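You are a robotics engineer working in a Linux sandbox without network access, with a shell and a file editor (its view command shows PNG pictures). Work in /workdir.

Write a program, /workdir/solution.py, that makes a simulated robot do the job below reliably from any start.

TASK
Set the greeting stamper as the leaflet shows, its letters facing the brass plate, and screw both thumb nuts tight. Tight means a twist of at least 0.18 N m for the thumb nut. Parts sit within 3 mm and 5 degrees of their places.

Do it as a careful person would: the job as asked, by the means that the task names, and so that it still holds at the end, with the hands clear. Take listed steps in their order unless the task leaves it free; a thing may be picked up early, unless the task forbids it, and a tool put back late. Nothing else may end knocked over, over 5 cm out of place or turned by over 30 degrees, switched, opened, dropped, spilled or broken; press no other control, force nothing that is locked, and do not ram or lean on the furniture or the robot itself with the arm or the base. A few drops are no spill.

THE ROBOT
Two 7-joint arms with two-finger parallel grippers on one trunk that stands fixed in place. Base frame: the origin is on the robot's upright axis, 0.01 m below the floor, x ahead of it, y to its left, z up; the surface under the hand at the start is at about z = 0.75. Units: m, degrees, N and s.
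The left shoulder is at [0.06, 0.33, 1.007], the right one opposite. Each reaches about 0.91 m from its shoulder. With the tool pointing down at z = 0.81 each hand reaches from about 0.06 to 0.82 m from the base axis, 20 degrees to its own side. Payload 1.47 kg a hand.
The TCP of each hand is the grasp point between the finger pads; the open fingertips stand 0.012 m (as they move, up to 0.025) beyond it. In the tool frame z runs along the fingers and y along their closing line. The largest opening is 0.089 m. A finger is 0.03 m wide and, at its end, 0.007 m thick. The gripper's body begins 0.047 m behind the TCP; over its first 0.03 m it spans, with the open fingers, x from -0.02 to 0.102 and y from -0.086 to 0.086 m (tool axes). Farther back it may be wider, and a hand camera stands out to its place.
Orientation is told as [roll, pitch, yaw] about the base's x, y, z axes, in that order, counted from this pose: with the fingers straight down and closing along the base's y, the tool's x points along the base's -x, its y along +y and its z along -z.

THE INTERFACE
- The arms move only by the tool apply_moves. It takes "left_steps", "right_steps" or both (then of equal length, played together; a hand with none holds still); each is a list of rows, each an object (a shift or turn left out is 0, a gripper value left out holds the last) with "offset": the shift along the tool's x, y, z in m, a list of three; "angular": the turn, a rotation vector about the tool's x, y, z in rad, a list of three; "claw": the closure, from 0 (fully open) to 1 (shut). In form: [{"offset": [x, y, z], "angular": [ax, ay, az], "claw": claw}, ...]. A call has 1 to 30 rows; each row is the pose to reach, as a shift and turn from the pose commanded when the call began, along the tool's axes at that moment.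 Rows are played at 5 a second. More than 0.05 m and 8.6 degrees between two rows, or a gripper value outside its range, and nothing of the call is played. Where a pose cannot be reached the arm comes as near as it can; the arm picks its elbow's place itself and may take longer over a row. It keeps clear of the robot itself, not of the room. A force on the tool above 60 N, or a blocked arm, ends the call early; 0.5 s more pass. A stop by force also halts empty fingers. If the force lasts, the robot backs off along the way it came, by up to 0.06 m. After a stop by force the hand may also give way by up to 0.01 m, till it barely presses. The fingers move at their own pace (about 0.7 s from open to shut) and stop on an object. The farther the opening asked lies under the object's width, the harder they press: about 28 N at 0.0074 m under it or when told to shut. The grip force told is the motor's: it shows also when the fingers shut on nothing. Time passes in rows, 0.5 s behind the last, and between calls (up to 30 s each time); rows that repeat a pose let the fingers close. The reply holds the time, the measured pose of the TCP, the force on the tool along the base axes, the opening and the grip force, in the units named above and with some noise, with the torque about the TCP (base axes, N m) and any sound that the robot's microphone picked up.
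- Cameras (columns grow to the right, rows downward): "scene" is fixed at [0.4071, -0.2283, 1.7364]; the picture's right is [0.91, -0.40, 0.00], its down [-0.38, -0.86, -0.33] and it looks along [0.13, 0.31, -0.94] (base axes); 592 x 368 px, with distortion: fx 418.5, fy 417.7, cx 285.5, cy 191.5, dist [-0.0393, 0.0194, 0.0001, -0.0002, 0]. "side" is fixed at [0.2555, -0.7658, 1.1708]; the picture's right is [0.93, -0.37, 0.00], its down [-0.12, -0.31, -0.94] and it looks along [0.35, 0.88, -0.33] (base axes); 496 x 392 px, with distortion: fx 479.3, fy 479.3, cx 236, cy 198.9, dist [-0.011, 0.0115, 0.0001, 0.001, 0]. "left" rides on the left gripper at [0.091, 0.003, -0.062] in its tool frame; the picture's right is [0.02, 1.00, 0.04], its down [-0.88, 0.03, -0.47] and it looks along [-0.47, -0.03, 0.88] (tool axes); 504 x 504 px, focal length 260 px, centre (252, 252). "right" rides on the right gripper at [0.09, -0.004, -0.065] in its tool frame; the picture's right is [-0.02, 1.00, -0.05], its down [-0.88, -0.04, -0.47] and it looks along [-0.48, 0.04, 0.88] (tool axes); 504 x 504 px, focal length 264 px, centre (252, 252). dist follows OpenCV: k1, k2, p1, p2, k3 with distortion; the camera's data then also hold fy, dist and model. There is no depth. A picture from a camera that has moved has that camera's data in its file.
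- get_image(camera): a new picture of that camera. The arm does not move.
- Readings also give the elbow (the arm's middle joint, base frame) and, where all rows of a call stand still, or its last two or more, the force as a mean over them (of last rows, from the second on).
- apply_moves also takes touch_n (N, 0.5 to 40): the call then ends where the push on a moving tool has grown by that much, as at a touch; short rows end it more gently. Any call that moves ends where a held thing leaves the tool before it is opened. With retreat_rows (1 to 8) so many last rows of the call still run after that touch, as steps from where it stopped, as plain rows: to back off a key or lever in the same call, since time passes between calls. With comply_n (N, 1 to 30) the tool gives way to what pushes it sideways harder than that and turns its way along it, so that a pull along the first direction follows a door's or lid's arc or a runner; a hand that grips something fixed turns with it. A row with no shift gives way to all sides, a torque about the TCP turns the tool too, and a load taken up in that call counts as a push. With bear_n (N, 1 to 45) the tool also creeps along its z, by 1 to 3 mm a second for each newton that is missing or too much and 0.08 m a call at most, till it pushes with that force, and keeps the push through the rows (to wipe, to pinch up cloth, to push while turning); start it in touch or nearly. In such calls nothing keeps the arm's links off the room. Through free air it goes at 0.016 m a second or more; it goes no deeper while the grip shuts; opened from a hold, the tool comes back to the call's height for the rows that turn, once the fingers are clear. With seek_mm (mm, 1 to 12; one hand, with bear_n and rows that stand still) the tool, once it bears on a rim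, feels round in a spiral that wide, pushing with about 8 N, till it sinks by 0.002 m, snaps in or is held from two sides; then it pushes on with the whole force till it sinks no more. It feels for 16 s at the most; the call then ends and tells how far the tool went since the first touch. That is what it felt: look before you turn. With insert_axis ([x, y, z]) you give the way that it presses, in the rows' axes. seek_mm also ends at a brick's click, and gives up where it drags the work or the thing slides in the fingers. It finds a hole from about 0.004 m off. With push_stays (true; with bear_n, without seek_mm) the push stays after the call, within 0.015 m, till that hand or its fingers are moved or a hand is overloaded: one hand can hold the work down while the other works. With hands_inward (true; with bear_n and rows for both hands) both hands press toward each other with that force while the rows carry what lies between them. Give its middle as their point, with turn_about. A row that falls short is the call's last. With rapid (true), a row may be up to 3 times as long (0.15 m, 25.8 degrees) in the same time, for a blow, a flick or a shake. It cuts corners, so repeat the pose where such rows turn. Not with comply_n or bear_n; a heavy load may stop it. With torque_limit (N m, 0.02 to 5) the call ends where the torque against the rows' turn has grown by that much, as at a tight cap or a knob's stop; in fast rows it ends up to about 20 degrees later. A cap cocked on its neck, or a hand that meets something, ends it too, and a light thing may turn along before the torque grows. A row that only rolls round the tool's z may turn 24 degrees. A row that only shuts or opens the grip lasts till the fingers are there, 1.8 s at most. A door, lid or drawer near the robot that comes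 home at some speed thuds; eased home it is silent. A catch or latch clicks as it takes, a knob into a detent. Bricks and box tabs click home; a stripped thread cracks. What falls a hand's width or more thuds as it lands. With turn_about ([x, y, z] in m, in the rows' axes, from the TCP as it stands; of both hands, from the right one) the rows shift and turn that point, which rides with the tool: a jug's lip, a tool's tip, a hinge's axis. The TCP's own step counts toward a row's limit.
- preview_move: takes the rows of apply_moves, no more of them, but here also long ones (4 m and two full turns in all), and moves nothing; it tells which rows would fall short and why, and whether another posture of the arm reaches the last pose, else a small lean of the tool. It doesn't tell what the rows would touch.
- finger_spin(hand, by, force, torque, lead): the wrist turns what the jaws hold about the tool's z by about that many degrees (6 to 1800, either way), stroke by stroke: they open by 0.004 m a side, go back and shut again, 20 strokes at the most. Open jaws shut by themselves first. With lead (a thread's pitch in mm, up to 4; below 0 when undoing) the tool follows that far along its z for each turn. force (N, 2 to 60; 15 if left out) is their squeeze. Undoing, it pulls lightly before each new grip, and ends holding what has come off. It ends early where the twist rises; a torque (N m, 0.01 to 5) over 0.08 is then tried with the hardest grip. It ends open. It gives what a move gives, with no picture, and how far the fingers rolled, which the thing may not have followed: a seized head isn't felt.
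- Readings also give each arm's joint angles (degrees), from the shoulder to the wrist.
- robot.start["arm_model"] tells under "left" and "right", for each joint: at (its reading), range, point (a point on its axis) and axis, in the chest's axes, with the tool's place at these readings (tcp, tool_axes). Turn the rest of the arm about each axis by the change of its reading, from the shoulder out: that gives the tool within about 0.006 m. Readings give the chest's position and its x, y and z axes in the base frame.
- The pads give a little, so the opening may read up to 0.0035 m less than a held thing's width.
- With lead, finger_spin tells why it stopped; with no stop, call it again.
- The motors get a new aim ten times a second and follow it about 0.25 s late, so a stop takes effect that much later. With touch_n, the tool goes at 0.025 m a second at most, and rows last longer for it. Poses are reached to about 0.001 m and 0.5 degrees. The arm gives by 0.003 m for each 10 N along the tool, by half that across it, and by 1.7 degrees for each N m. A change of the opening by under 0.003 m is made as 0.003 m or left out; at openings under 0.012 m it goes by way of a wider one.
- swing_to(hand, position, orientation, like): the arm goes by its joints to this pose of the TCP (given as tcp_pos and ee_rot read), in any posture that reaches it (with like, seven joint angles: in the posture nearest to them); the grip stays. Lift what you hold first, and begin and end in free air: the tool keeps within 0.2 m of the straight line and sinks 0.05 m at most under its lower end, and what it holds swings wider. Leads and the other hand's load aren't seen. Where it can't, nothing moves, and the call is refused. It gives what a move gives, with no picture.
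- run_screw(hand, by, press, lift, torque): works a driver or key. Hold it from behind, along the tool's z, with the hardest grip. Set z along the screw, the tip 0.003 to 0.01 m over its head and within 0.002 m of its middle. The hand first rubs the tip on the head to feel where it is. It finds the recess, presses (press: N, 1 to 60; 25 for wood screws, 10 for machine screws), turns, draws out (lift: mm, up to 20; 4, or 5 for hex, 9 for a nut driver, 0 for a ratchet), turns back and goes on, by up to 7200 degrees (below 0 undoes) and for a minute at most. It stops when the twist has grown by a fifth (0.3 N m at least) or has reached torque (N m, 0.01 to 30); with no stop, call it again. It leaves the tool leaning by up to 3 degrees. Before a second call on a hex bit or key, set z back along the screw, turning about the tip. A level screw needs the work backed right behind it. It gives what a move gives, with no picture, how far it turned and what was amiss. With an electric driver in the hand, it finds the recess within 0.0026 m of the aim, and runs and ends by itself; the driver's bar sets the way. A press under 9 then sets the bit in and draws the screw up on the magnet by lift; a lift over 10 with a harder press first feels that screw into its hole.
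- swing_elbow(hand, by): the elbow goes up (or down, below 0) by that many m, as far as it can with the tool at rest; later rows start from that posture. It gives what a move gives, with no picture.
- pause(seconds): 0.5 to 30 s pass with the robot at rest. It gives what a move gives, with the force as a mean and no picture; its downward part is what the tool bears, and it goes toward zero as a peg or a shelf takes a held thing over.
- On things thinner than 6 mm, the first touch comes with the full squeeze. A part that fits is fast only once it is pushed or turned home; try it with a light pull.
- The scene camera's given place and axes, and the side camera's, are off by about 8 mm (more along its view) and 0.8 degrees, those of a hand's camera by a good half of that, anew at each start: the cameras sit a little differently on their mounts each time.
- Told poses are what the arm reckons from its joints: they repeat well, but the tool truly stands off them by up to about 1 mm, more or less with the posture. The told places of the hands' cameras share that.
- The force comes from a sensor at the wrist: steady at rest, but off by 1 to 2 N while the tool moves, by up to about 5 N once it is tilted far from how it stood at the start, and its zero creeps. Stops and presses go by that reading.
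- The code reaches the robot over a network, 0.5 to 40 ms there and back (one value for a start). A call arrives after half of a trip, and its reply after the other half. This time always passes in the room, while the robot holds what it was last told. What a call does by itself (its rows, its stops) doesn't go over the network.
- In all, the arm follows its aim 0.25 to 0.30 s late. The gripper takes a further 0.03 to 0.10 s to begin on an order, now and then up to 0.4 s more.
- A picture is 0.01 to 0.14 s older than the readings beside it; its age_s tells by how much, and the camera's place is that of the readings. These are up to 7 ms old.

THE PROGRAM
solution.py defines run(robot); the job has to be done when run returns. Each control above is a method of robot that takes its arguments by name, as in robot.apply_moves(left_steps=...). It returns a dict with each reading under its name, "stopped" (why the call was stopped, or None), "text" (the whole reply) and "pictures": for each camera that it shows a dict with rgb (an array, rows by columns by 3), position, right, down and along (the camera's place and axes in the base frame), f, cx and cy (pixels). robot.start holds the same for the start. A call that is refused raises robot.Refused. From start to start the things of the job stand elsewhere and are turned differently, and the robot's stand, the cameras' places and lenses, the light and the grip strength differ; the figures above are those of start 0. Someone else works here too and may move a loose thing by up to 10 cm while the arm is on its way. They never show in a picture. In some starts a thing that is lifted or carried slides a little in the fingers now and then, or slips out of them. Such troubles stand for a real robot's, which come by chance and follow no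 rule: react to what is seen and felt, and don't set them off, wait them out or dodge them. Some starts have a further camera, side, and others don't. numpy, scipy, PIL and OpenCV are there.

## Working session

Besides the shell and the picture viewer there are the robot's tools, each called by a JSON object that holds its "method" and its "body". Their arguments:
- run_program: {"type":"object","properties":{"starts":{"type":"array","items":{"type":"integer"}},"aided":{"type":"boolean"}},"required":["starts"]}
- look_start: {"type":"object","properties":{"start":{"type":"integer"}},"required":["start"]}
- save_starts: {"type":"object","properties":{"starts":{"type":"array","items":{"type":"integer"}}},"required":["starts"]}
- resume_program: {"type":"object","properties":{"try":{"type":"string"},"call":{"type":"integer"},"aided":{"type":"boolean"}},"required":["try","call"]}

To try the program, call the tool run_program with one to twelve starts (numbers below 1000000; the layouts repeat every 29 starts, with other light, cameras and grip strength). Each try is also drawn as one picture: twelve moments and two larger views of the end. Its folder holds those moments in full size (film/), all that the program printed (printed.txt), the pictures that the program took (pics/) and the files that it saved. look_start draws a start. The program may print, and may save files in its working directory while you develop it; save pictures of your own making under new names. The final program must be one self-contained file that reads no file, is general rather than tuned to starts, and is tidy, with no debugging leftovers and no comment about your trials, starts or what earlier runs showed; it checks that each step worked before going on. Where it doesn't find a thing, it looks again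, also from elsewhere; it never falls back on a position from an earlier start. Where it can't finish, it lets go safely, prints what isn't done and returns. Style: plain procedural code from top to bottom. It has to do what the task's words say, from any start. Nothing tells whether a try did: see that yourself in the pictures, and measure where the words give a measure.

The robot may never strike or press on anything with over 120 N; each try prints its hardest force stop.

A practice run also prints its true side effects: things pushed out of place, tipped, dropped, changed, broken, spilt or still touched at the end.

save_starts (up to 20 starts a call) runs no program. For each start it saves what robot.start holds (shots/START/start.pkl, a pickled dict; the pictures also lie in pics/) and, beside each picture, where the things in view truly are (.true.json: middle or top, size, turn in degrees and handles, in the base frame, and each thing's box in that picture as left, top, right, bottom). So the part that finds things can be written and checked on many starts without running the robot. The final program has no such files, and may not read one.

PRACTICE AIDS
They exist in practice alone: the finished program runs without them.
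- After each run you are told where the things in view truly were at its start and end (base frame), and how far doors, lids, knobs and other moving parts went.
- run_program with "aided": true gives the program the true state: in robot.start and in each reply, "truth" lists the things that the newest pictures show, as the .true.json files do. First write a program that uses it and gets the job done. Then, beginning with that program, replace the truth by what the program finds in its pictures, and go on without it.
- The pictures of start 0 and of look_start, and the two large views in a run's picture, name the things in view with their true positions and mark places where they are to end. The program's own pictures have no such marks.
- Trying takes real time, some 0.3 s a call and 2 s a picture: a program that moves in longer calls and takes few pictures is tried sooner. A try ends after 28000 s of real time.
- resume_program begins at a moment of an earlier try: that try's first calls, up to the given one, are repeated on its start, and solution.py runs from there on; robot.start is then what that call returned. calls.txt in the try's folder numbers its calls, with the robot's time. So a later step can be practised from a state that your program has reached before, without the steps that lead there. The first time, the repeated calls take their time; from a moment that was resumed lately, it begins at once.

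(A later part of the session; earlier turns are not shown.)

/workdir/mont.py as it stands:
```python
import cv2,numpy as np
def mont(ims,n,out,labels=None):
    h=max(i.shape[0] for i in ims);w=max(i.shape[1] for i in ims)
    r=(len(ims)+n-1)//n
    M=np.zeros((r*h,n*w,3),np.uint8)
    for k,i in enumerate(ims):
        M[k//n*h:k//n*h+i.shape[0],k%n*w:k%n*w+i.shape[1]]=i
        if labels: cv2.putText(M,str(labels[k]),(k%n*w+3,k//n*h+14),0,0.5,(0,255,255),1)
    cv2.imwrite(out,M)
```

View /workdir/v/a.png

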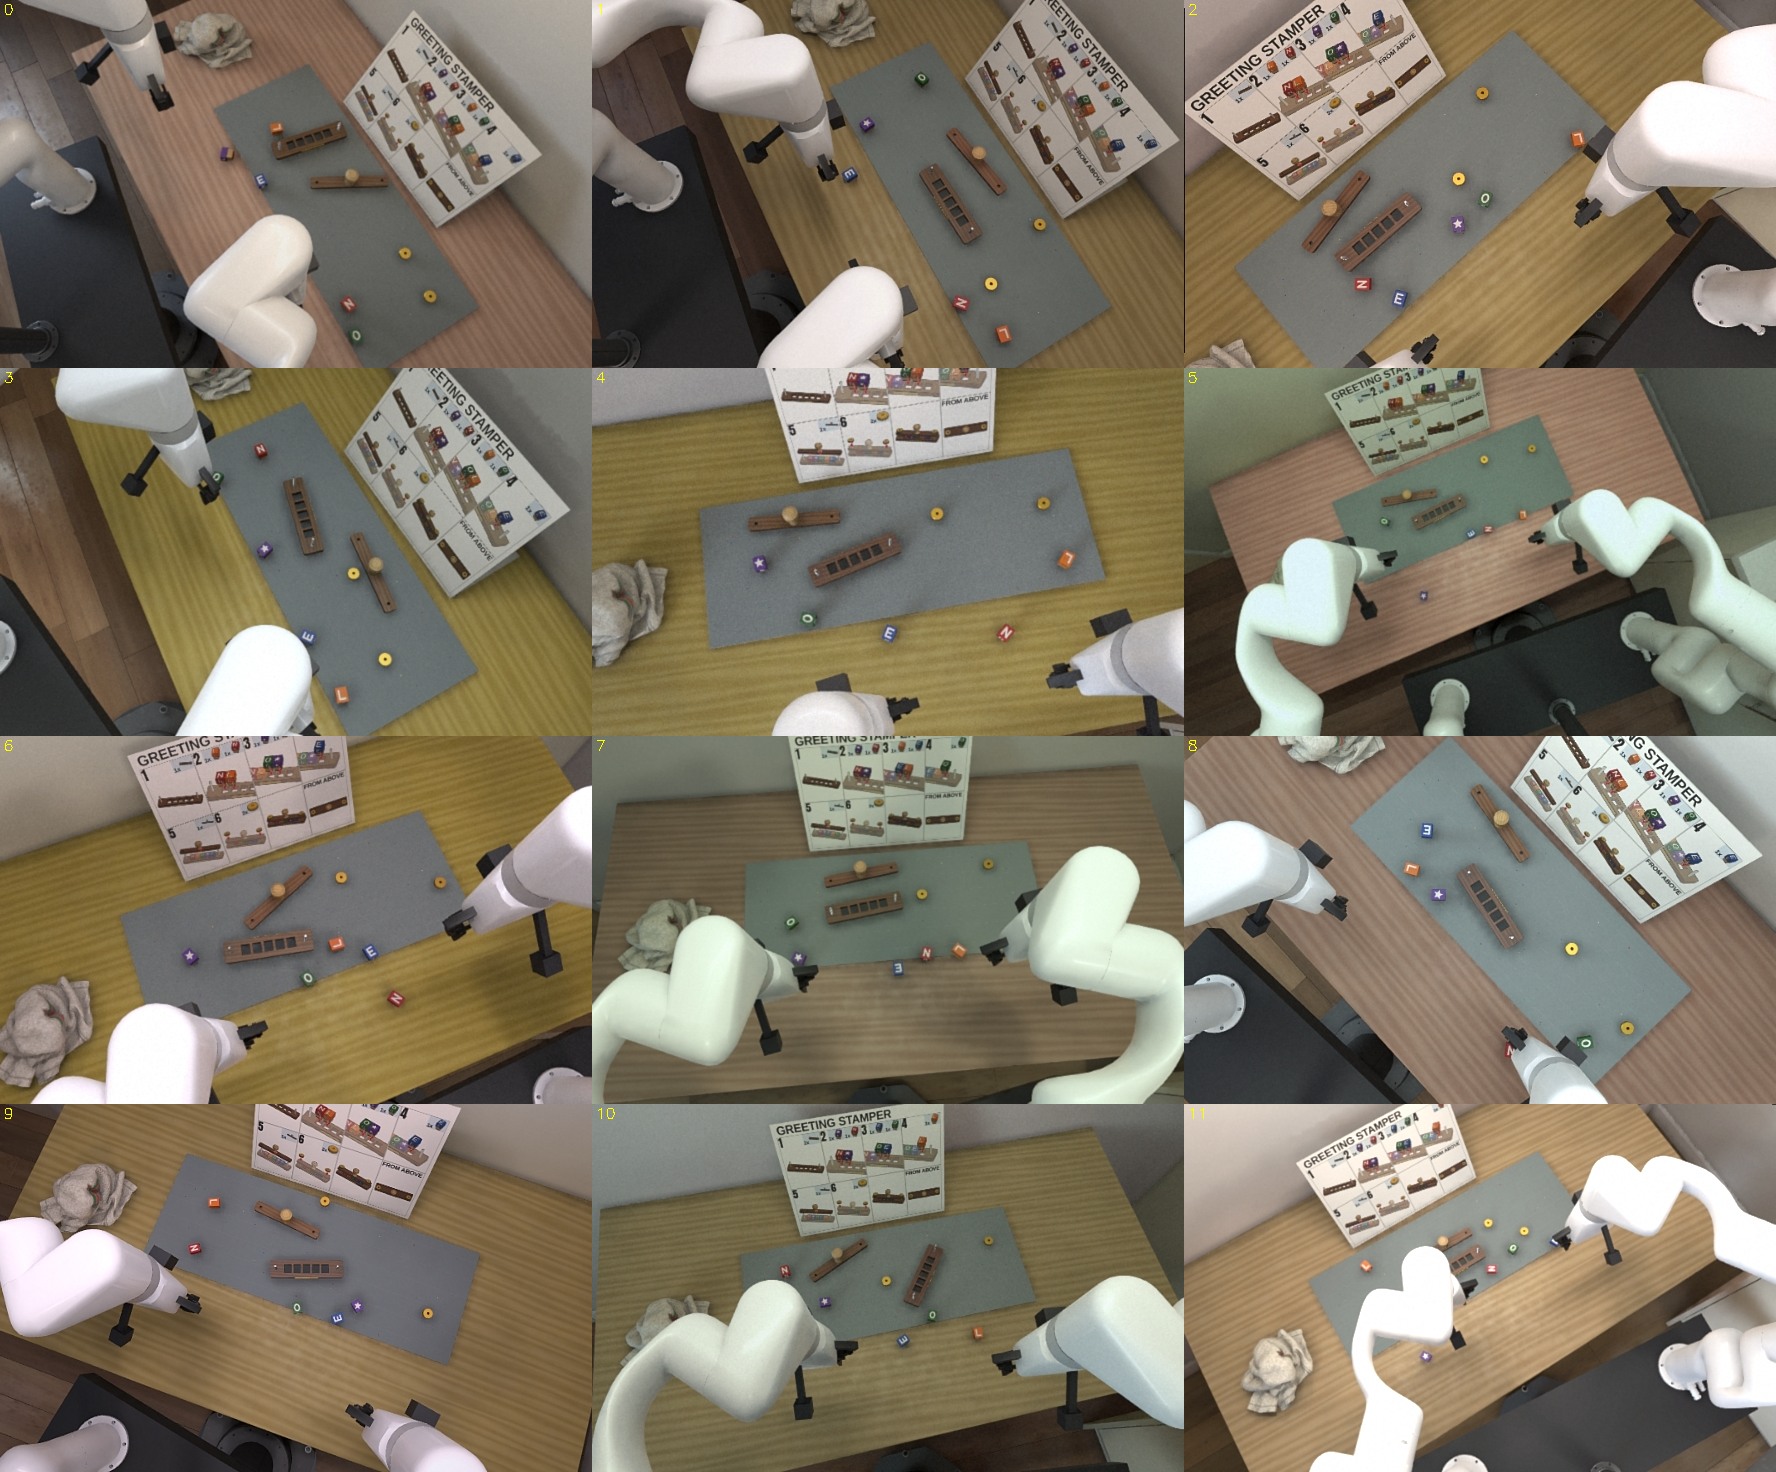

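View /workdir/v/b.png

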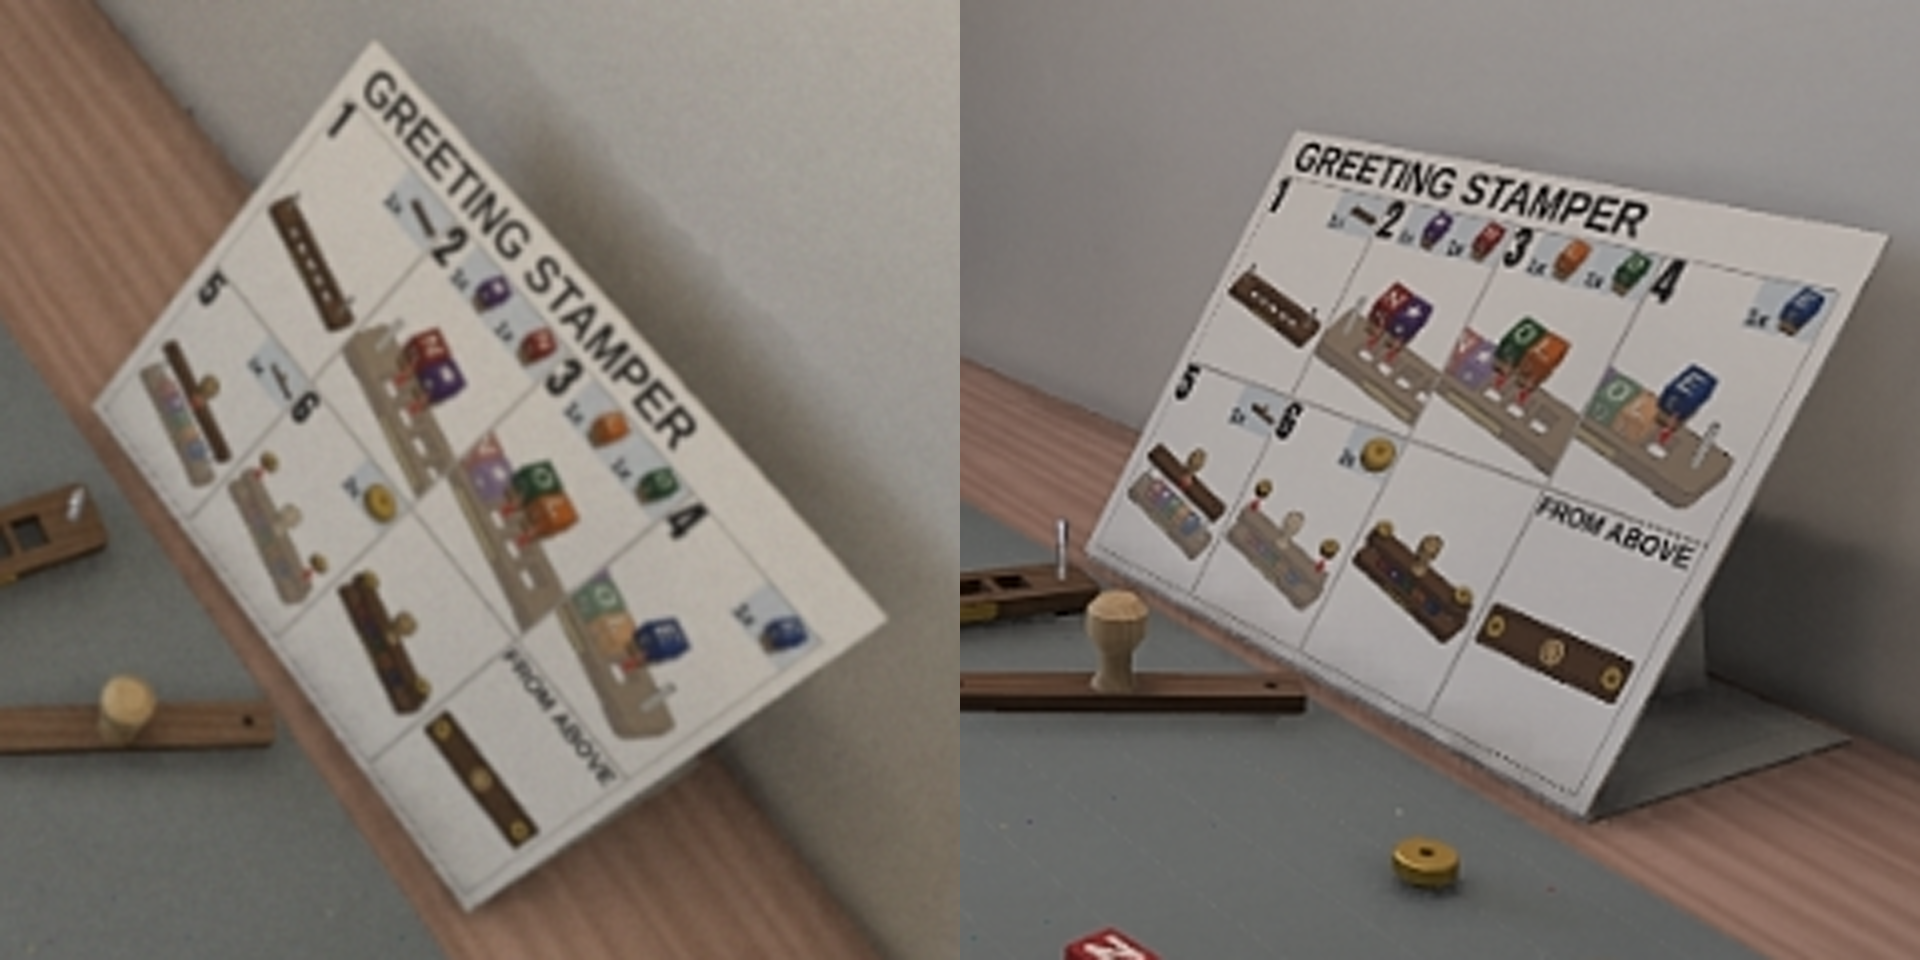

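```bash
cd /workdir; cat > tr.py <<'E'
import json,glob
def truth(i):
    T={}
    for f in glob.glob(f'/workdir/shots/{i}/pics/*.true.json'):
        for t in json.load(open(f))['things']: T[(t['name'],tuple(t['centre']))]=t
    return [t for k,t in sorted(T.items())]
E
python3 -c "
from tr import *
import pickle
for i in range(40):
    s=''
    for t in truth(i):
        n=t['name'].replace(' type block','')[:1] if 'block' in t['name'] else t['name'].split()[-1][:5]
        c=t['centre']
        s+=' %s(%d,%d%s%s)'%(n,round(c[0]*100),round(c[1]*100),',%d'%t['yaw'] if n in('frame','cover','board') else '',' T%d'%t['tilt'] if t['tilt'] else '')
        if n=='frame': s+='L%d z%d'%(t['size'][0]*1000,t['foot_top_z'][0]*1000)
    print(i,s)
"; python3 -c "
from tr import *
for i in (8,22,26):
    for t in truth(i):
        if 'block' not in t['name'] and 'stamper' not in t['name'] and 'nut' not in t['name']: print(i,t)
import pickle
for i in range(0,40,3):
    d=pickle.load(open(f'shots/{i}/start.pkl','rb'));print(i,d['left_tcp_pos'],d['right_tcp_pos'],d['left_ee_rot'],[(k,v['rgb'].shape[:2],v['f']) for k,v in d['pictures'].items()])
"
```

```text
0  b(51,14) g(56,-28) o(61,26) p(46,25 T90) r(57,-22) cover(72,5,-23) frame(68,20,-4)L199 z756 board(67,2,-85) nut(75,-17) nut(75,-28)
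1  b(49,15) g(74,31) o(64,-29) p(57,25) r(58,-20) cover(77,7,102) frame(66,0,-84)L193 z751 board(70,3,-86) nut(66,-20) nut(82,-13)
2  b(55,12) g(56,-14) o(50,-37) p(56,-7) r(62,15) cover(77,8,98) frame(67,5,84)L198 z750 board(66,-7,-95) nut(63,-14) nut(72,-32)
3  b(56,-9) g(66,31) o(54,-22) p(62,11) r(78,30) cover(76,-8,69) frame(74,12,63)L186 z737 board(73,3,-105) nut(65,-22) nut(73,-6)
4  b(53,15) g(60,29) o(57,-23) p(74,36) r(47,-6) cover(81,27,79) frame(69,18,96)L187 z755 nut(70,-23) nut(74,-1)
5  b(54,9) g(67,34) o(55,-9) p(40,30) r(54,3) cover(72,24,81) frame(65,17,-83)L186 z743 board(68,11,-86) nut(74,-19) nut(76,-3)
6  b(48,-10) g(48,5) o(53,-4) p(62,26) r(37,-10) cover(68,3,-69) frame(58,10,76)L192 z742 board(62,1,-92) nut(57,-32) nut(67,-12)
7  b(50,-16) g(68,6) o(50,-32) p(58,6) r(51,-24) cover(77,-14,-92) frame(67,-12,87)L197 z753 board(67,-20,-100) nut(67,-28) nut(70,-47)
8 {'name': 'painted t-shirt', 'centre': [0.666, 0.554, 0.774], 'corners': [[0.571, 0.607, 0.743], [0.729, 0.45, 0.745], [0.763, 0.496, 0.745], [0.628, 0.676, 0.75]], 'top_z': 0.853, 'own_corners': [[0.746, 0.553, 0.743], [0.673, 0.55, 0.743], [0.625, 0.657, 0.743], [0.715, 0.474, 0.743]], 'lies_open': 0.2, 'neck': [0.585, 0.583, 0.747], 'box': [374, 251, 504, 363]}
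22 {'name': 'painted t-shirt', 'centre': [0.66, 0.701, 0.782], 'corners': [[0.564, 0.752, 0.751], [0.724, 0.597, 0.753], [0.757, 0.644, 0.754], [0.621, 0.822, 0.758]], 'top_z': 0.861, 'own_corners': [[0.739, 0.7, 0.751], [0.667, 0.697, 0.751], [0.617, 0.803, 0.751], [0.709, 0.621, 0.751]], 'lies_open': 0.2, 'neck': [0.578, 0.729, 0.755], 'box': [364, 196, 504, 315]}
26 {'name': 'painted t-shirt', 'centre': [0.533, 0.661, 0.766], 'corners': [[0.427, 0.683, 0.735], [0.623, 0.578, 0.737], [0.642, 0.632, 0.737], [0.462, 0.766, 0.742]], 'top_z': 0.845, 'own_corners': [[0.609, 0.682, 0.735], [0.54, 0.658, 0.735], [0.464, 0.747, 0.735], [0.602, 0.597, 0.735]], 'lies_open': 0.2, 'neck': [0.446, 0.665, 0.739], 'box': [393, 165, 504, 289]}
0 [0.3781, 0.2671, 1.1071] [0.4398, -0.1442, 1.0398] [0.0, 0.0, 0.0] [('scene', (368, 592), 418.5), ('right', (504, 504), 263.8), ('left', (504, 504), 260.5), ('side', (392, 496), 479.3)]
3 [0.5691, 0.2137, 0.9839] [0.4335, -0.1621, 1.0384] [-0.1, -0.1, 0.0] [('scene', (368, 592), 469.1), ('right', (504, 504), 255.5), ('left', (504, 504), 252.8), ('side', (392, 496), 544.7)]
6 [0.3994, 0.234, 1.0428] [0.4199, -0.1929, 1.0812] [0.0, -0.1, 0.0] [('scene', (368, 592), 449.9), ('right', (504, 504), 234.7), ('left', (504, 504), 241.4), ('side', (392, 496), 508.5)]
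9 [0.4488, 0.2893, 0.9872] [0.4372, -0.1526, 1.0505] [-0.3, -0.1, 0.0] [('scene', (368, 592), 402.8), ('right', (504, 504), 239.5), ('left', (504, 504), 256.8), ('side', (392, 496), 539.3)]
12 [0.4288, 0.1744, 1.0628] [0.3694, -0.1303, 1.0995] [0.0, 0.0, 0.0] [('scene', (368, 592), 480.2), ('right', (504, 504), 230.8), ('left', (504, 504), 229.0), ('side', (392, 496), 499.7)]
15 [0.4502, 0.1088, 1.0427] [0.4479, -0.2108, 1.0794] [0.0, 0.0, 0.0] [('scene', (368, 592), 387.6), ('right', (504, 504), 225.5), ('left', (504, 504), 262.6), ('side', (392, 496), 497.0)]
18 [0.4737, 0.2467, 0.9956] [0.4529, -0.0954, 1.0277] [0.0, 0.0, 0.0] [('scene', (368, 592), 451.6), ('right', (504, 504), 260.3), ('left', (504, 504), 250.6), ('side', (392, 496), 518.3)]
21 [0.3852, 0.0725, 1.0648] [0.5607, -0.3219, 1.0192] [0.0, -0.1, 0.0] [('scene', (368, 592), 361.0), ('right', (504, 504), 271.0), ('left', (504, 504), 260.7), ('side', (392, 496), 430.8)]
24 [0.4244, 0.1847, 1.0683] [0.4373, -0.1519, 1.0085] [0.0, 0.0, 0.1] [('scene', (368, 592), 504.7), ('right', (504, 504), 237.7), ('left', (504, 504), 273.7), ('side', (392, 496), 544.7)]
27 [0.3704, 0.1281, 1.1026] [0.4322, -0.1645, 1.0513] [0.1, 0.0, 0.0] [('scene', (368, 592), 444.6), ('right', (504, 504), 225.6), ('left', (504, 504), 226.2), ('side', (392, 496), 473.7)]
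30 [0.4299, 0.1707, 1.0575] [0.4099, -0.2155, 1.0921] [0.0, 0.0, 0.0] [('scene', (368, 592), 494.8), ('right', (504, 504), 244.8), ('left', (504, 504), 231.6), ('side', (392, 496), 507.6)]
33 [0.4031, 0.2272, 1.0557] [0.4506, -0.1055, 1.0097] [0.0, 0.0, 0.0] [('scene', (368, 592), 374.9), ('right', (504, 504), 272.8), ('left', (504, 504), 262.7), ('side', (392, 496), 561.2)]
36 [0.4625, 0.0174, 1.0361] [0.3699, -0.2784, 1.1017] [0.0, -0.1, 0.0] [('scene', (368, 592), 371.6), ('right', (504, 504), 216.3), ('left', (504, 504), 259.9), ('side', (392, 496), 513.9)]
39 [0.4064, 0.2208, 1.0458] [0.4416, -0.1379, 1.0125] [0.0, 0.0, 0.0] [('scene', (368, 592), 391.2), ('right', (504, 504), 261.9), ('left', (504, 504), 256.9), ('side', (392, 496), 486.3)]Traceback (most recent call last):
  File "<string>", line 9, in <module>
    s+=' %s(%d,%d%s%s)'%(n,round(c[0]*100),round(c[1]*100),',%d'%t['yaw'] if n in('frame','cover','board') else '',' T%d'%t['tilt'] if t['tilt'] else '')
                                                                                                                                       ~^^^^^^^^
KeyError: 'tilt'
```

```bash
cd /workdir; python3 -c "
from tr import *
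import pickle
for i in range(8,40):
    s=''
    for t in truth(i):
        if 'tilt' not in t: continue
        n=t['name'].replace(' type block','')[:1] if 'block' in t['name'] else t['name'].split()[-1][:2].upper()
        c=t['centre']
        s+=' %s(%d,%d%s%s)'%(n,round(c[0]*100),round(c[1]*100),',%d'%t['yaw'] if n in('FR','CO','BO') else '',' T%d'%t['tilt'] if t['tilt'] else '')
        if n=='FR': s+='L%d z%d'%(t['size'][0]*1000,t['foot_top_z'][0]*1000)
        if t['tilt']: s+=str(t['foot_top_z'])
    print(i,s)
"
```

```text
8  b(65,24) g(54,-31) o(56,21) p(56,13) r(42,-21) CO(77,14,77) FR(62,3,76)L198 z748 BO(66,-2,-95) NU(63,-36) NU(67,-16)
9  b(57,0) g(55,9) o(68,40) p(62,-3) r(55,38) CO(73,22,93) FR(64,12,-61)L176 z736 BO(68,13,-81) NU(69,-19) NU(82,16)
10  b(50,3) g(55,-5) o(50,-16) p(61,22) r(71,32) CO(74,18,-57) FR(67,-4,-29)L182 z749 BO(68,6,-83) NU(66,6) NU(76,-24)
11  b(53,-18) g(56,-6) o(70,33) p(39,29) r(53,2) CO(66,11,-84) FR(59,10,-84)L177 z750 BO(63,10,-84) NU(60,-12) NU(67,-4)
12  b(51,4 T75)[0.739, 0.775] g(77,20) o(57,-26) p(51,22 T75)[0.739, 0.775] r(54,-19) CO(76,-4,-41) FR(66,7,71)L193 z748 BO(69,0,-90) NU(65,-26) NU(66,-16)
13  b(55,25) g(49,-5) o(46,-27) p(52,-12) r(70,20) CO(77,16,-100) FR(60,-2,73)L199 z745 BO(63,0,-96) NU(65,-29) NU(75,-16)
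14  b(52,18) g(68,34) o(52,25) p(55,-10) r(55,-20) CO(75,0,-86) FR(65,11,97)L197 z737 BO(66,6,-87) NU(62,-26) NU(64,-5)
15  b(50,-11) g(59,13) o(51,18) p(51,-22) r(44,-28 T90)[0.732, 0.753] CO(73,6,104) FR(60,-11,-95)L179 z738 BO(63,-10,-91) NU(71,-8) NU(71,-39)
16  b(57,42) g(52,14) o(46,5 T90)[0.732, 0.754] p(53,-19) r(68,41) CO(68,21,93) FR(59,15,112)L191 z738 BO(64,16,-90) NU(63,-13) NU(76,-2)
17  b(57,-15) g(55,7) o(64,19) p(51,-32) r(56,25) CO(78,2,-115) FR(64,-4,-93)L174 z737 BO(67,-2,-95) NU(64,-18) NU(68,-29)
18  b(60,-21) g(48,32) o(54,1) p(49,19) r(59,36) CO(70,14,95) FR(62,14,90)L176 z754 BO(64,12,-83) NU(66,-18) NU(76,17)
19  b(49,-10) g(54,-11) o(69,19) p(49,15) r(53,-34) CO(75,8,22) FR(64,-9,-85)L184 z739 BO(68,-7,-99) NU(75,-16) NU(76,-32)
20  b(64,28) g(52,34) o(53,11) p(54,-21) r(45,-5 T90)[0.733, 0.753] CO(74,11,88) FR(58,10,-81)L176 z738 BO(63,8,-91) NU(61,-17) NU(69,-4)
21  b(49,-7) g(79,11) o(47,-39 T90)[0.742, 0.763] p(52,12) r(40,-20) CO(77,0,83) FR(65,-6,-102)L183 z748 BO(67,-10,-93) NU(70,-40) NU(72,-27)
22  b(48,20 T90)[0.75, 0.78] g(62,39) o(53,4) p(51,35 T22)[0.748, 0.79] r(36,4) CO(78,8,71) FR(71,19,86)L200 z756 BO(66,13,-94) NU(64,-14) NU(75,-10)
23  b(47,16) g(48,37) o(41,-1) p(58,36) r(56,3) CO(70,16,-87) FR(58,14,-70)L184 z747 BO(62,12,-89) NU(59,-15) NU(74,2)
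24  b(56,2) g(69,25) o(58,-11) p(56,28) r(53,-22) CO(78,-9,-96) FR(68,10,-35)L190 z747 BO(70,1,-95) NU(72,-3) NU(78,-21)
25  b(51,13 T24)[0.734, 0.775] g(53,-5) o(64,26) p(55,24) r(56,-27) CO(77,15,96) FR(64,0,-75)L194 z742 BO(66,0,-94) NU(62,-30) NU(71,-20)
26  b(53,9 T15)[0.733, 0.769] g(60,-6) o(53,32) p(67,-22) r(59,32) CO(77,36,94) FR(64,14,-55)L178 z740 BO(69,11,-78) NU(76,-2) NU(84,-13)
27  b(74,25) g(70,29) o(54,-10) p(64,8) r(43,-1) CO(82,5,-135) FR(69,5,-105)L177 z754 NU(72,-26) NU(82,-15)
28  b(70,32) g(56,-8) o(59,-29) p(50,24) r(58,15) CO(70,7,108) FR(64,3,-64)L194 z740 BO(65,2,-85) NU(74,-24) NU(75,-9)
29  b(51,14) g(56,-28) o(61,26) p(45,26 T90)[0.75, 0.773] r(57,-22) CO(72,5,-23) FR(68,20,-4)L199 z756 NU(75,-17) NU(75,-28)
30  b(49,15) g(74,31) o(64,-29) p(57,25) r(58,-20) CO(77,7,102) FR(66,0,-84)L193 z751 BO(70,3,-86) NU(66,-20) NU(82,-13)
31  b(55,12) g(56,-14) o(50,-37) p(56,-7) r(62,15) CO(77,8,98) FR(67,5,84)L198 z750 BO(66,-7,-95) NU(63,-14) NU(72,-32)
32  b(56,-9) g(66,31) o(54,-22) p(62,11) r(78,30) CO(76,-8,69) FR(74,12,63)L186 z737 BO(73,3,-105) NU(65,-22) NU(73,-6)
33  b(53,15) g(60,29) o(57,-23) p(74,36) r(47,-6) CO(81,27,79) FR(69,18,96)L187 z755 BO(70,8,-97) NU(70,-23) NU(74,-1)
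34  b(54,9) g(67,34) o(55,-9) p(40,30) r(54,3) CO(72,24,81) FR(65,17,-83)L186 z743 BO(68,11,-86) NU(74,-19) NU(76,-3)
35  b(48,-10) g(48,5) o(53,-4) p(62,26) r(37,-10) CO(68,3,-69) FR(58,10,76)L192 z742 BO(62,1,-92) NU(57,-32) NU(67,-12)
36  b(50,-16) g(68,6) o(50,-32) p(58,6) r(51,-24) CO(77,-14,-92) FR(67,-12,87)L197 z753 BO(67,-20,-100) NU(67,-28) NU(70,-47)
37  b(65,24) g(54,-31) o(56,21) p(56,13) r(42,-21) CO(77,14,77) FR(62,3,76)L198 z748 BO(66,-2,-95) NU(63,-36) NU(67,-16)
38  b(57,0) g(55,9) o(68,40) p(62,-3) r(55,38) CO(73,22,93) FR(64,12,-61)L176 z736 BO(68,13,-81) NU(69,-19) NU(82,16)
39  b(50,3) g(55,-5) o(50,-16) p(61,22) r(71,32) CO(74,18,-57) FR(67,-4,-29)L182 z749 BO(68,6,-83) NU(66,6) NU(76,-24)
```

```bash
cd /workdir; cat > lib0.py <<'E'
import numpy as np, cv2, pickle, json, time
from scipy.spatial.transform import Rotation as Rot
R0=np.diag([-1.,1,-1])
S={}
def rpy(r): return Rot.from_euler('xyz',r,degrees=True).as_matrix()@R0
def torpy(R): return Rot.from_matrix(R@R0).as_euler('xyz',degrees=True).tolist()
def Rz(d): return Rot.from_euler('z',d,degrees=True).as_matrix()
def init(robot):
    S['robot']=robot; S['last']=robot.start
    for h in('left','right'): S[h]=pose(h)
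def pose(h):
    r=S['last']; return np.array(r[h+'_tcp_pos']),rpy(r[h+'_ee_rot'])
def move(h,p,R=None,claw=None,step=0.04,astep=8,hold=0,**kw):
    p0,Ra=S[h]; p=np.array(p,float)
    if R is None:R=Ra
    rv=Rot.from_matrix(Ra.T@R).as_rotvec()
    n=int(max(1,np.ceil(np.linalg.norm(p-p0)/step),np.ceil(np.degrees(np.linalg.norm(rv))/astep)))
    P=[(p0+(p-p0)*k/n,Ra@Rot.from_rotvec(rv*k/n).as_matrix()) for k in range(1,n+1)]
    P+=[P[-1]]*hold
    while P:
        c,P=P[:30],P[30:]
        pa,Rb=S[h]
        rows=[dict(offset=(Rb.T@(q-pa)).tolist(),angular=Rot.from_matrix(Rb.T@Q).as_rotvec().tolist()) for q,Q in c]
        if claw is not None:
            for r in rows:r['claw']=claw
        S['last']=r=S['robot'].apply_moves(**{h+'_steps':rows},**kw)
        S[h]=c[-1]
        if r['stopped'] or np.linalg.norm(pose(h)[0]-c[-1][0])>0.003:
            print('STOP',r['stopped'],r['text'][:300]); S[h]=pose(h); break
    return r
def swing(h,p,R,like=None):
    kw={} if like is None else dict(like=like)
    try:
        S['last']=r=S['robot'].swing_to(hand=h,position=[float(x) for x in p],orientation=torpy(R),**kw)
    except S['robot'].Refused as e:
        print('refused',e); return None
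    S[h]=(np.array(p,float),R)
    return r
def pic(c):
    S['last']=r=S['robot'].get_image(camera=c); return r['pictures'][c]
def lookpose(target,az,el,dist):
    # camera looks along azimuth az, el degrees below horizontal
    R=Rz(az)@Rot.from_euler('y',-(62-el),degrees=True).as_matrix()@R0
    d=R@np.array([-0.47,0,0.883])
    return np.array(target)-d*dist-R@np.array([0.091,0,-0.063]),R
E
cat lib0.py > solution.py; cat >> solution.py <<'E'
def run(robot):
    init(robot)
    T={t['name']:t for t in robot.start['truth']}
    print(robot.start['truth'])
    print([a for a in dir(robot) if not a.startswith('_')])
    h='left'
    f=np.array(T['stamper frame']['centre'])
    r=move(h,*lookpose([0.9,0.08,0.85],-10,35,0.3)); print(r['text']); print(r.keys(), r['pictures'].keys()); pic(h)
    r=move(h,[0.6,0.2,0.95],Rz(0)@R0)
    r=move(h,[0.6,0.2,0.95],Rz(86)@R0)
    move(h,*lookpose(f-[0,0,0.015],86,62,0.19)); pic(h)
    move(h,*lookpose(f-[0,0,0.015],86,88,0.17)); pic(h); pic('side'); pic('scene')
    r=move(h,[0.6,0.2,0.95],Rz(176)@R0)
    r=move(h,[0.6,0.2,0.95],Rz(266)@R0); print(r['text'])
    move(h,*lookpose(f-[0,0,0.015],266,62,0.19)); pic(h)
    b=np.array(T['purple type block']['centre'])
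    for az in (280,190,100,10):
        move(h,b+[0,0,0.04],Rz(az)@R0); pic(h)
    b=np.array(T['blue type block']['centre'])
    move(h,b+[0,0,0.08],Rz(10)@R0)
    for az in (0,90,180,270):
        move(h,b+[0,0,0.015],Rz(az)@R0); pic(h)
    pic('side')
    move(h,b+[0,0,0.15])
E
```

```text
(no output)
```

{"method": "run_program", "body": {"starts": [0], "aided": true}}

```text
start 0: the program ran to its end; ended at 43 s after 33 calls; force stops 0; side effects: none; picture: runs/003_start0/film.png
truly, at the start (base frame, m): stamper frame middle [0.675, 0.197, 0.782], turned -4.0 degrees; red type block middle [0.572, -0.219, 0.772], turned 14.0 degrees; purple type block middle [0.464, 0.249, 0.761], turned -32.0 degrees; green type block middle [0.556, -0.285, 0.772], turned -3.0 degrees; orange type block middle [0.608, 0.257, 0.772], turned 77.0 degrees; blue type block middle [0.512, 0.138, 0.772], turned 0.0 degrees; stamper cover middle [0.717, 0.049, 0.785], turned -23.0 degrees; thumb nut middle [0.752, -0.17, 0.763], turned -96.0 degrees; thumb nut middle [0.754, -0.282, 0.763], turned -148.0 degrees; stamper parts board middle [0.666, 0.023, 0.753], turned -85.0 degrees
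truly, at the end (base frame, m): stamper frame middle [0.675, 0.197, 0.782], turned -4.0 degrees; red type block middle [0.572, -0.219, 0.772], turned 14.0 degrees; purple type block middle [0.464, 0.249, 0.761], turned -32.0 degrees; green type block middle [0.556, -0.285, 0.772], turned -3.0 degrees; orange type block middle [0.608, 0.257, 0.772], turned 77.0 degrees; blue type block middle [0.512, 0.138, 0.772], turned 0.0 degrees; stamper cover middle [0.717, 0.049, 0.785], turned -23.0 degrees; thumb nut middle [0.752, -0.17, 0.763], turned -96.0 degrees; thumb nut middle [0.754, -0.282, 0.763], turned -148.0 degrees; stamper parts board middle [0.666, 0.023, 0.753], turned -85.0 degrees; stamper leaflet middle [0.933, 0.072, 0.882], turned -84.0 degrees
788]}, {'name': 'stamper cover', 'centre': [0.717, 0.049, 0.785], 'size': [0.199, 0.032, 0.059], 'yaw': -23.0, 'tilt': 0, 'foot_top_z': [0.756, 0.815]}, {'name': 'thumb nut', 'centre': [0.752, -0.17, 0.763], 'size': [0.028, 0.028, 0.014], 'yaw': -96.0, 'tilt': 0, 'foot_top_z': [0.756, 0.769]}, {'name': 'thumb nut', 'centre': [0.754, -0.282, 0.763], 'size': [0.028, 0.028, 0.014], 'yaw': -148.0, 'tilt': 0, 'foot_top_z': [0.756, 0.769]}, {'name': 'stamper parts board', 'centre': [0.666, 0.023, 0.753], 'size': [0.78, 0.304, 0.006], 'yaw': -85.0, 'tilt': 0, 'foot_top_z': [0.75, 0.756]}]
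['Refused', 'start']
clock: 3.7
left_tcp_pos: [0.7657, 0.1035, 1.0084]
left_ee_rot: [0.0, -27.1, -9.8]
left_force: [-0.5, -0.4, -0.8]
left_moment: [0.03, -0.11, 0.03]
left_width: 0.0887
left_finger_force: 0.1
left_joint angles: [30.0, 36.2, -16.7, 71.1, 7.8, 47.2, -175.0]
left_elbow: [0.2521, 0.2361, 1.214]
right_tcp_pos: [0.4398, -0.1442, 1.0398]
right_ee_rot: [0.0, 0.0, 0.0]
right_force: [0.2, 0.1, 0.1]
right_moment: [-0.01, 0.01, 0.01]
right_width: 0.0887
right_finger_force: 0.0
right_joint angles: [65.8, -13.8, -35.6, 116.5, -8.2, 74.9, -146.8]
right_elbow: [0.076, -0.368, 1.3021]
left joints allow a turn about the tool's z of: [0.0, -360.0]
chest position: [-0.0, 0.0002, 1.0072]
chest axes: [[1.0, 0.0, 0.0], [0.0, 1.0, 0.0], [0.0, 0.0, 1.0]]
dict_keys(['stopped', 'text', 'clock', 'left_tcp_pos', 'left_ee_rot', 'left_force', 'left_moment', 'left_width', 'left_finger_force', 'left_joint angles', 'left_elbow', 'right_tcp_pos', 'right_ee_rot', 'right_force', 'right_moment', 'right_width', 'right_finger_force', 'right_joint angles', 'right_elbow', "left joints allow a turn about the tool's z of", 'chest position', 'chest axes', 'truth', 'pictures']) dict_keys([])
clock: 18.5
left_tcp_pos: [0.6, 0.2005, 0.9504]
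left_ee_rot: [0.1, 0.0, -93.9]
left_force: [0.0, 0.2, 0.1]
left_moment: [-0.02, -0.01, 0.0]
left_width: 0.0887
left_finger_force: 0.0
left_joint angles: [61.1, 27.8, -58.0, 97.1, 25.0, 69.0, 83.0]
left_elbow: [0.1768, 0.2103, 1.253]
right_tcp_pos: [0.4398, -0.1442, 1.0398]
right_ee_rot: [0.0, 0.0, 0.0]
right_force: [0.1, 0.4, 0.0]
right_moment: [-0.07, 0.0, 0.0]
right_width: 0.0887
right_finger_force: 0.1
right_joint angles: [65.8, -13.8, -35.6, 116.5, -8.2, 74.9, -146.9]
right_elbow: [0.076, -0.368, 1.3021]
left joints allow a turn about the tool's z of: [270.0, -110.0]
chest position: [-0.0, 0.0002, 1.0072]
chest axes: [[1.0, 0.0, 0.0], [0.0, 1.0, 0.0], [0.0, 0.0, 1.0]]
```

```bash
cd /workdir; ls runs/003_start0 runs/003_start0/pics runs/003_start0/film | tr '\n' ' '; head -c 600 runs/003_start0/calls.txt; python3 -c "
from mont import *
import glob
fs=sorted(glob.glob('runs/003_start0/pics/*left.png'))[1:]
print(fs)
ims=[cv2.resize(cv2.imread(f)[::-1,::-1],None,fx=2,fy=2,interpolation=cv2.INTER_CUBIC) for f in fs]
mont(ims[:4],2,'v/a.png')
mont([cv2.resize(cv2.imread(f)[::-1,::-1][70:290,142:362],None,fx=2,fy=2,interpolation=cv2.INTER_CUBIC) for f in fs[4:]],4,'v/b.png')
"
```

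```text
runs/003_start0: calls.txt film film.png pics printed.txt solution.py  runs/003_start0/film: 00_0s.png 01_6s.png 02_13s.png 03_13s.png 04_13s.png 05_18s.png 06_25s.png 07_30s.png 08_36s.png 09_36s.png 10_42s.png 11_43s.png  runs/003_start0/pics: 000_left.json 000_left.png 000_right.json 000_right.png 000_scene.json 000_scene.png 000_side.json 000_side.png 002_left.json 002_left.png 007_left.json 007_left.png 010_left.json 010_left.png 011_side.json 011_side.png 012_scene.json 012_scene.png 017_left.json 017_left.png 019_left.json 019_left.png 022_left.json 022_left.png 024_left.json 024_left.png 027_left.json 027_left.png 030_left.json 030_left.png 033_left.json 033_left.png 035_left.json 035_left.png 038_left.json 038_left.png 039_side.json 039_side.png 1 3.7 s apply_moves
2 3.7 s get_image
3 6.2 s apply_moves
4 8.9 s apply_moves
5 10.1 s apply_moves
6 10.1 s get_image
7 12.5 s apply_moves
8 12.6 s get_image
9 12.6 s get_image
10 12.6 s get_image
11 15.5 s apply_moves
12 18.5 s apply_moves
13 19.6 s apply_moves
14 19.6 s get_image
15 21.5 s apply_moves
16 21.5 s get_image
17 24.6 s apply_moves
18 24.6 s get_image
19 27.5 s apply_moves
20 27.5 s get_image
21 30.5 s apply_moves
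22 30.5 s get_image
23 31.9 s apply_moves
24 32.8 s apply_moves
25 32.8 s get_image
26 35.7 s apply_moves
27 35.8 s get_image
28 38.9 s apply_moves
29 38.9 s get_image
3['runs/003_start0/pics/002_left.png', 'runs/003_start0/pics/007_left.png', 'runs/003_start0/pics/010_left.png', 'runs/003_start0/pics/017_left.png', 'runs/003_start0/pics/019_left.png', 'runs/003_start0/pics/022_left.png', 'runs/003_start0/pics/024_left.png', 'runs/003_start0/pics/027_left.png', 'runs/003_start0/pics/030_left.png', 'runs/003_start0/pics/033_left.png', 'runs/003_start0/pics/035_left.png', 'runs/003_start0/pics/038_left.png']
```

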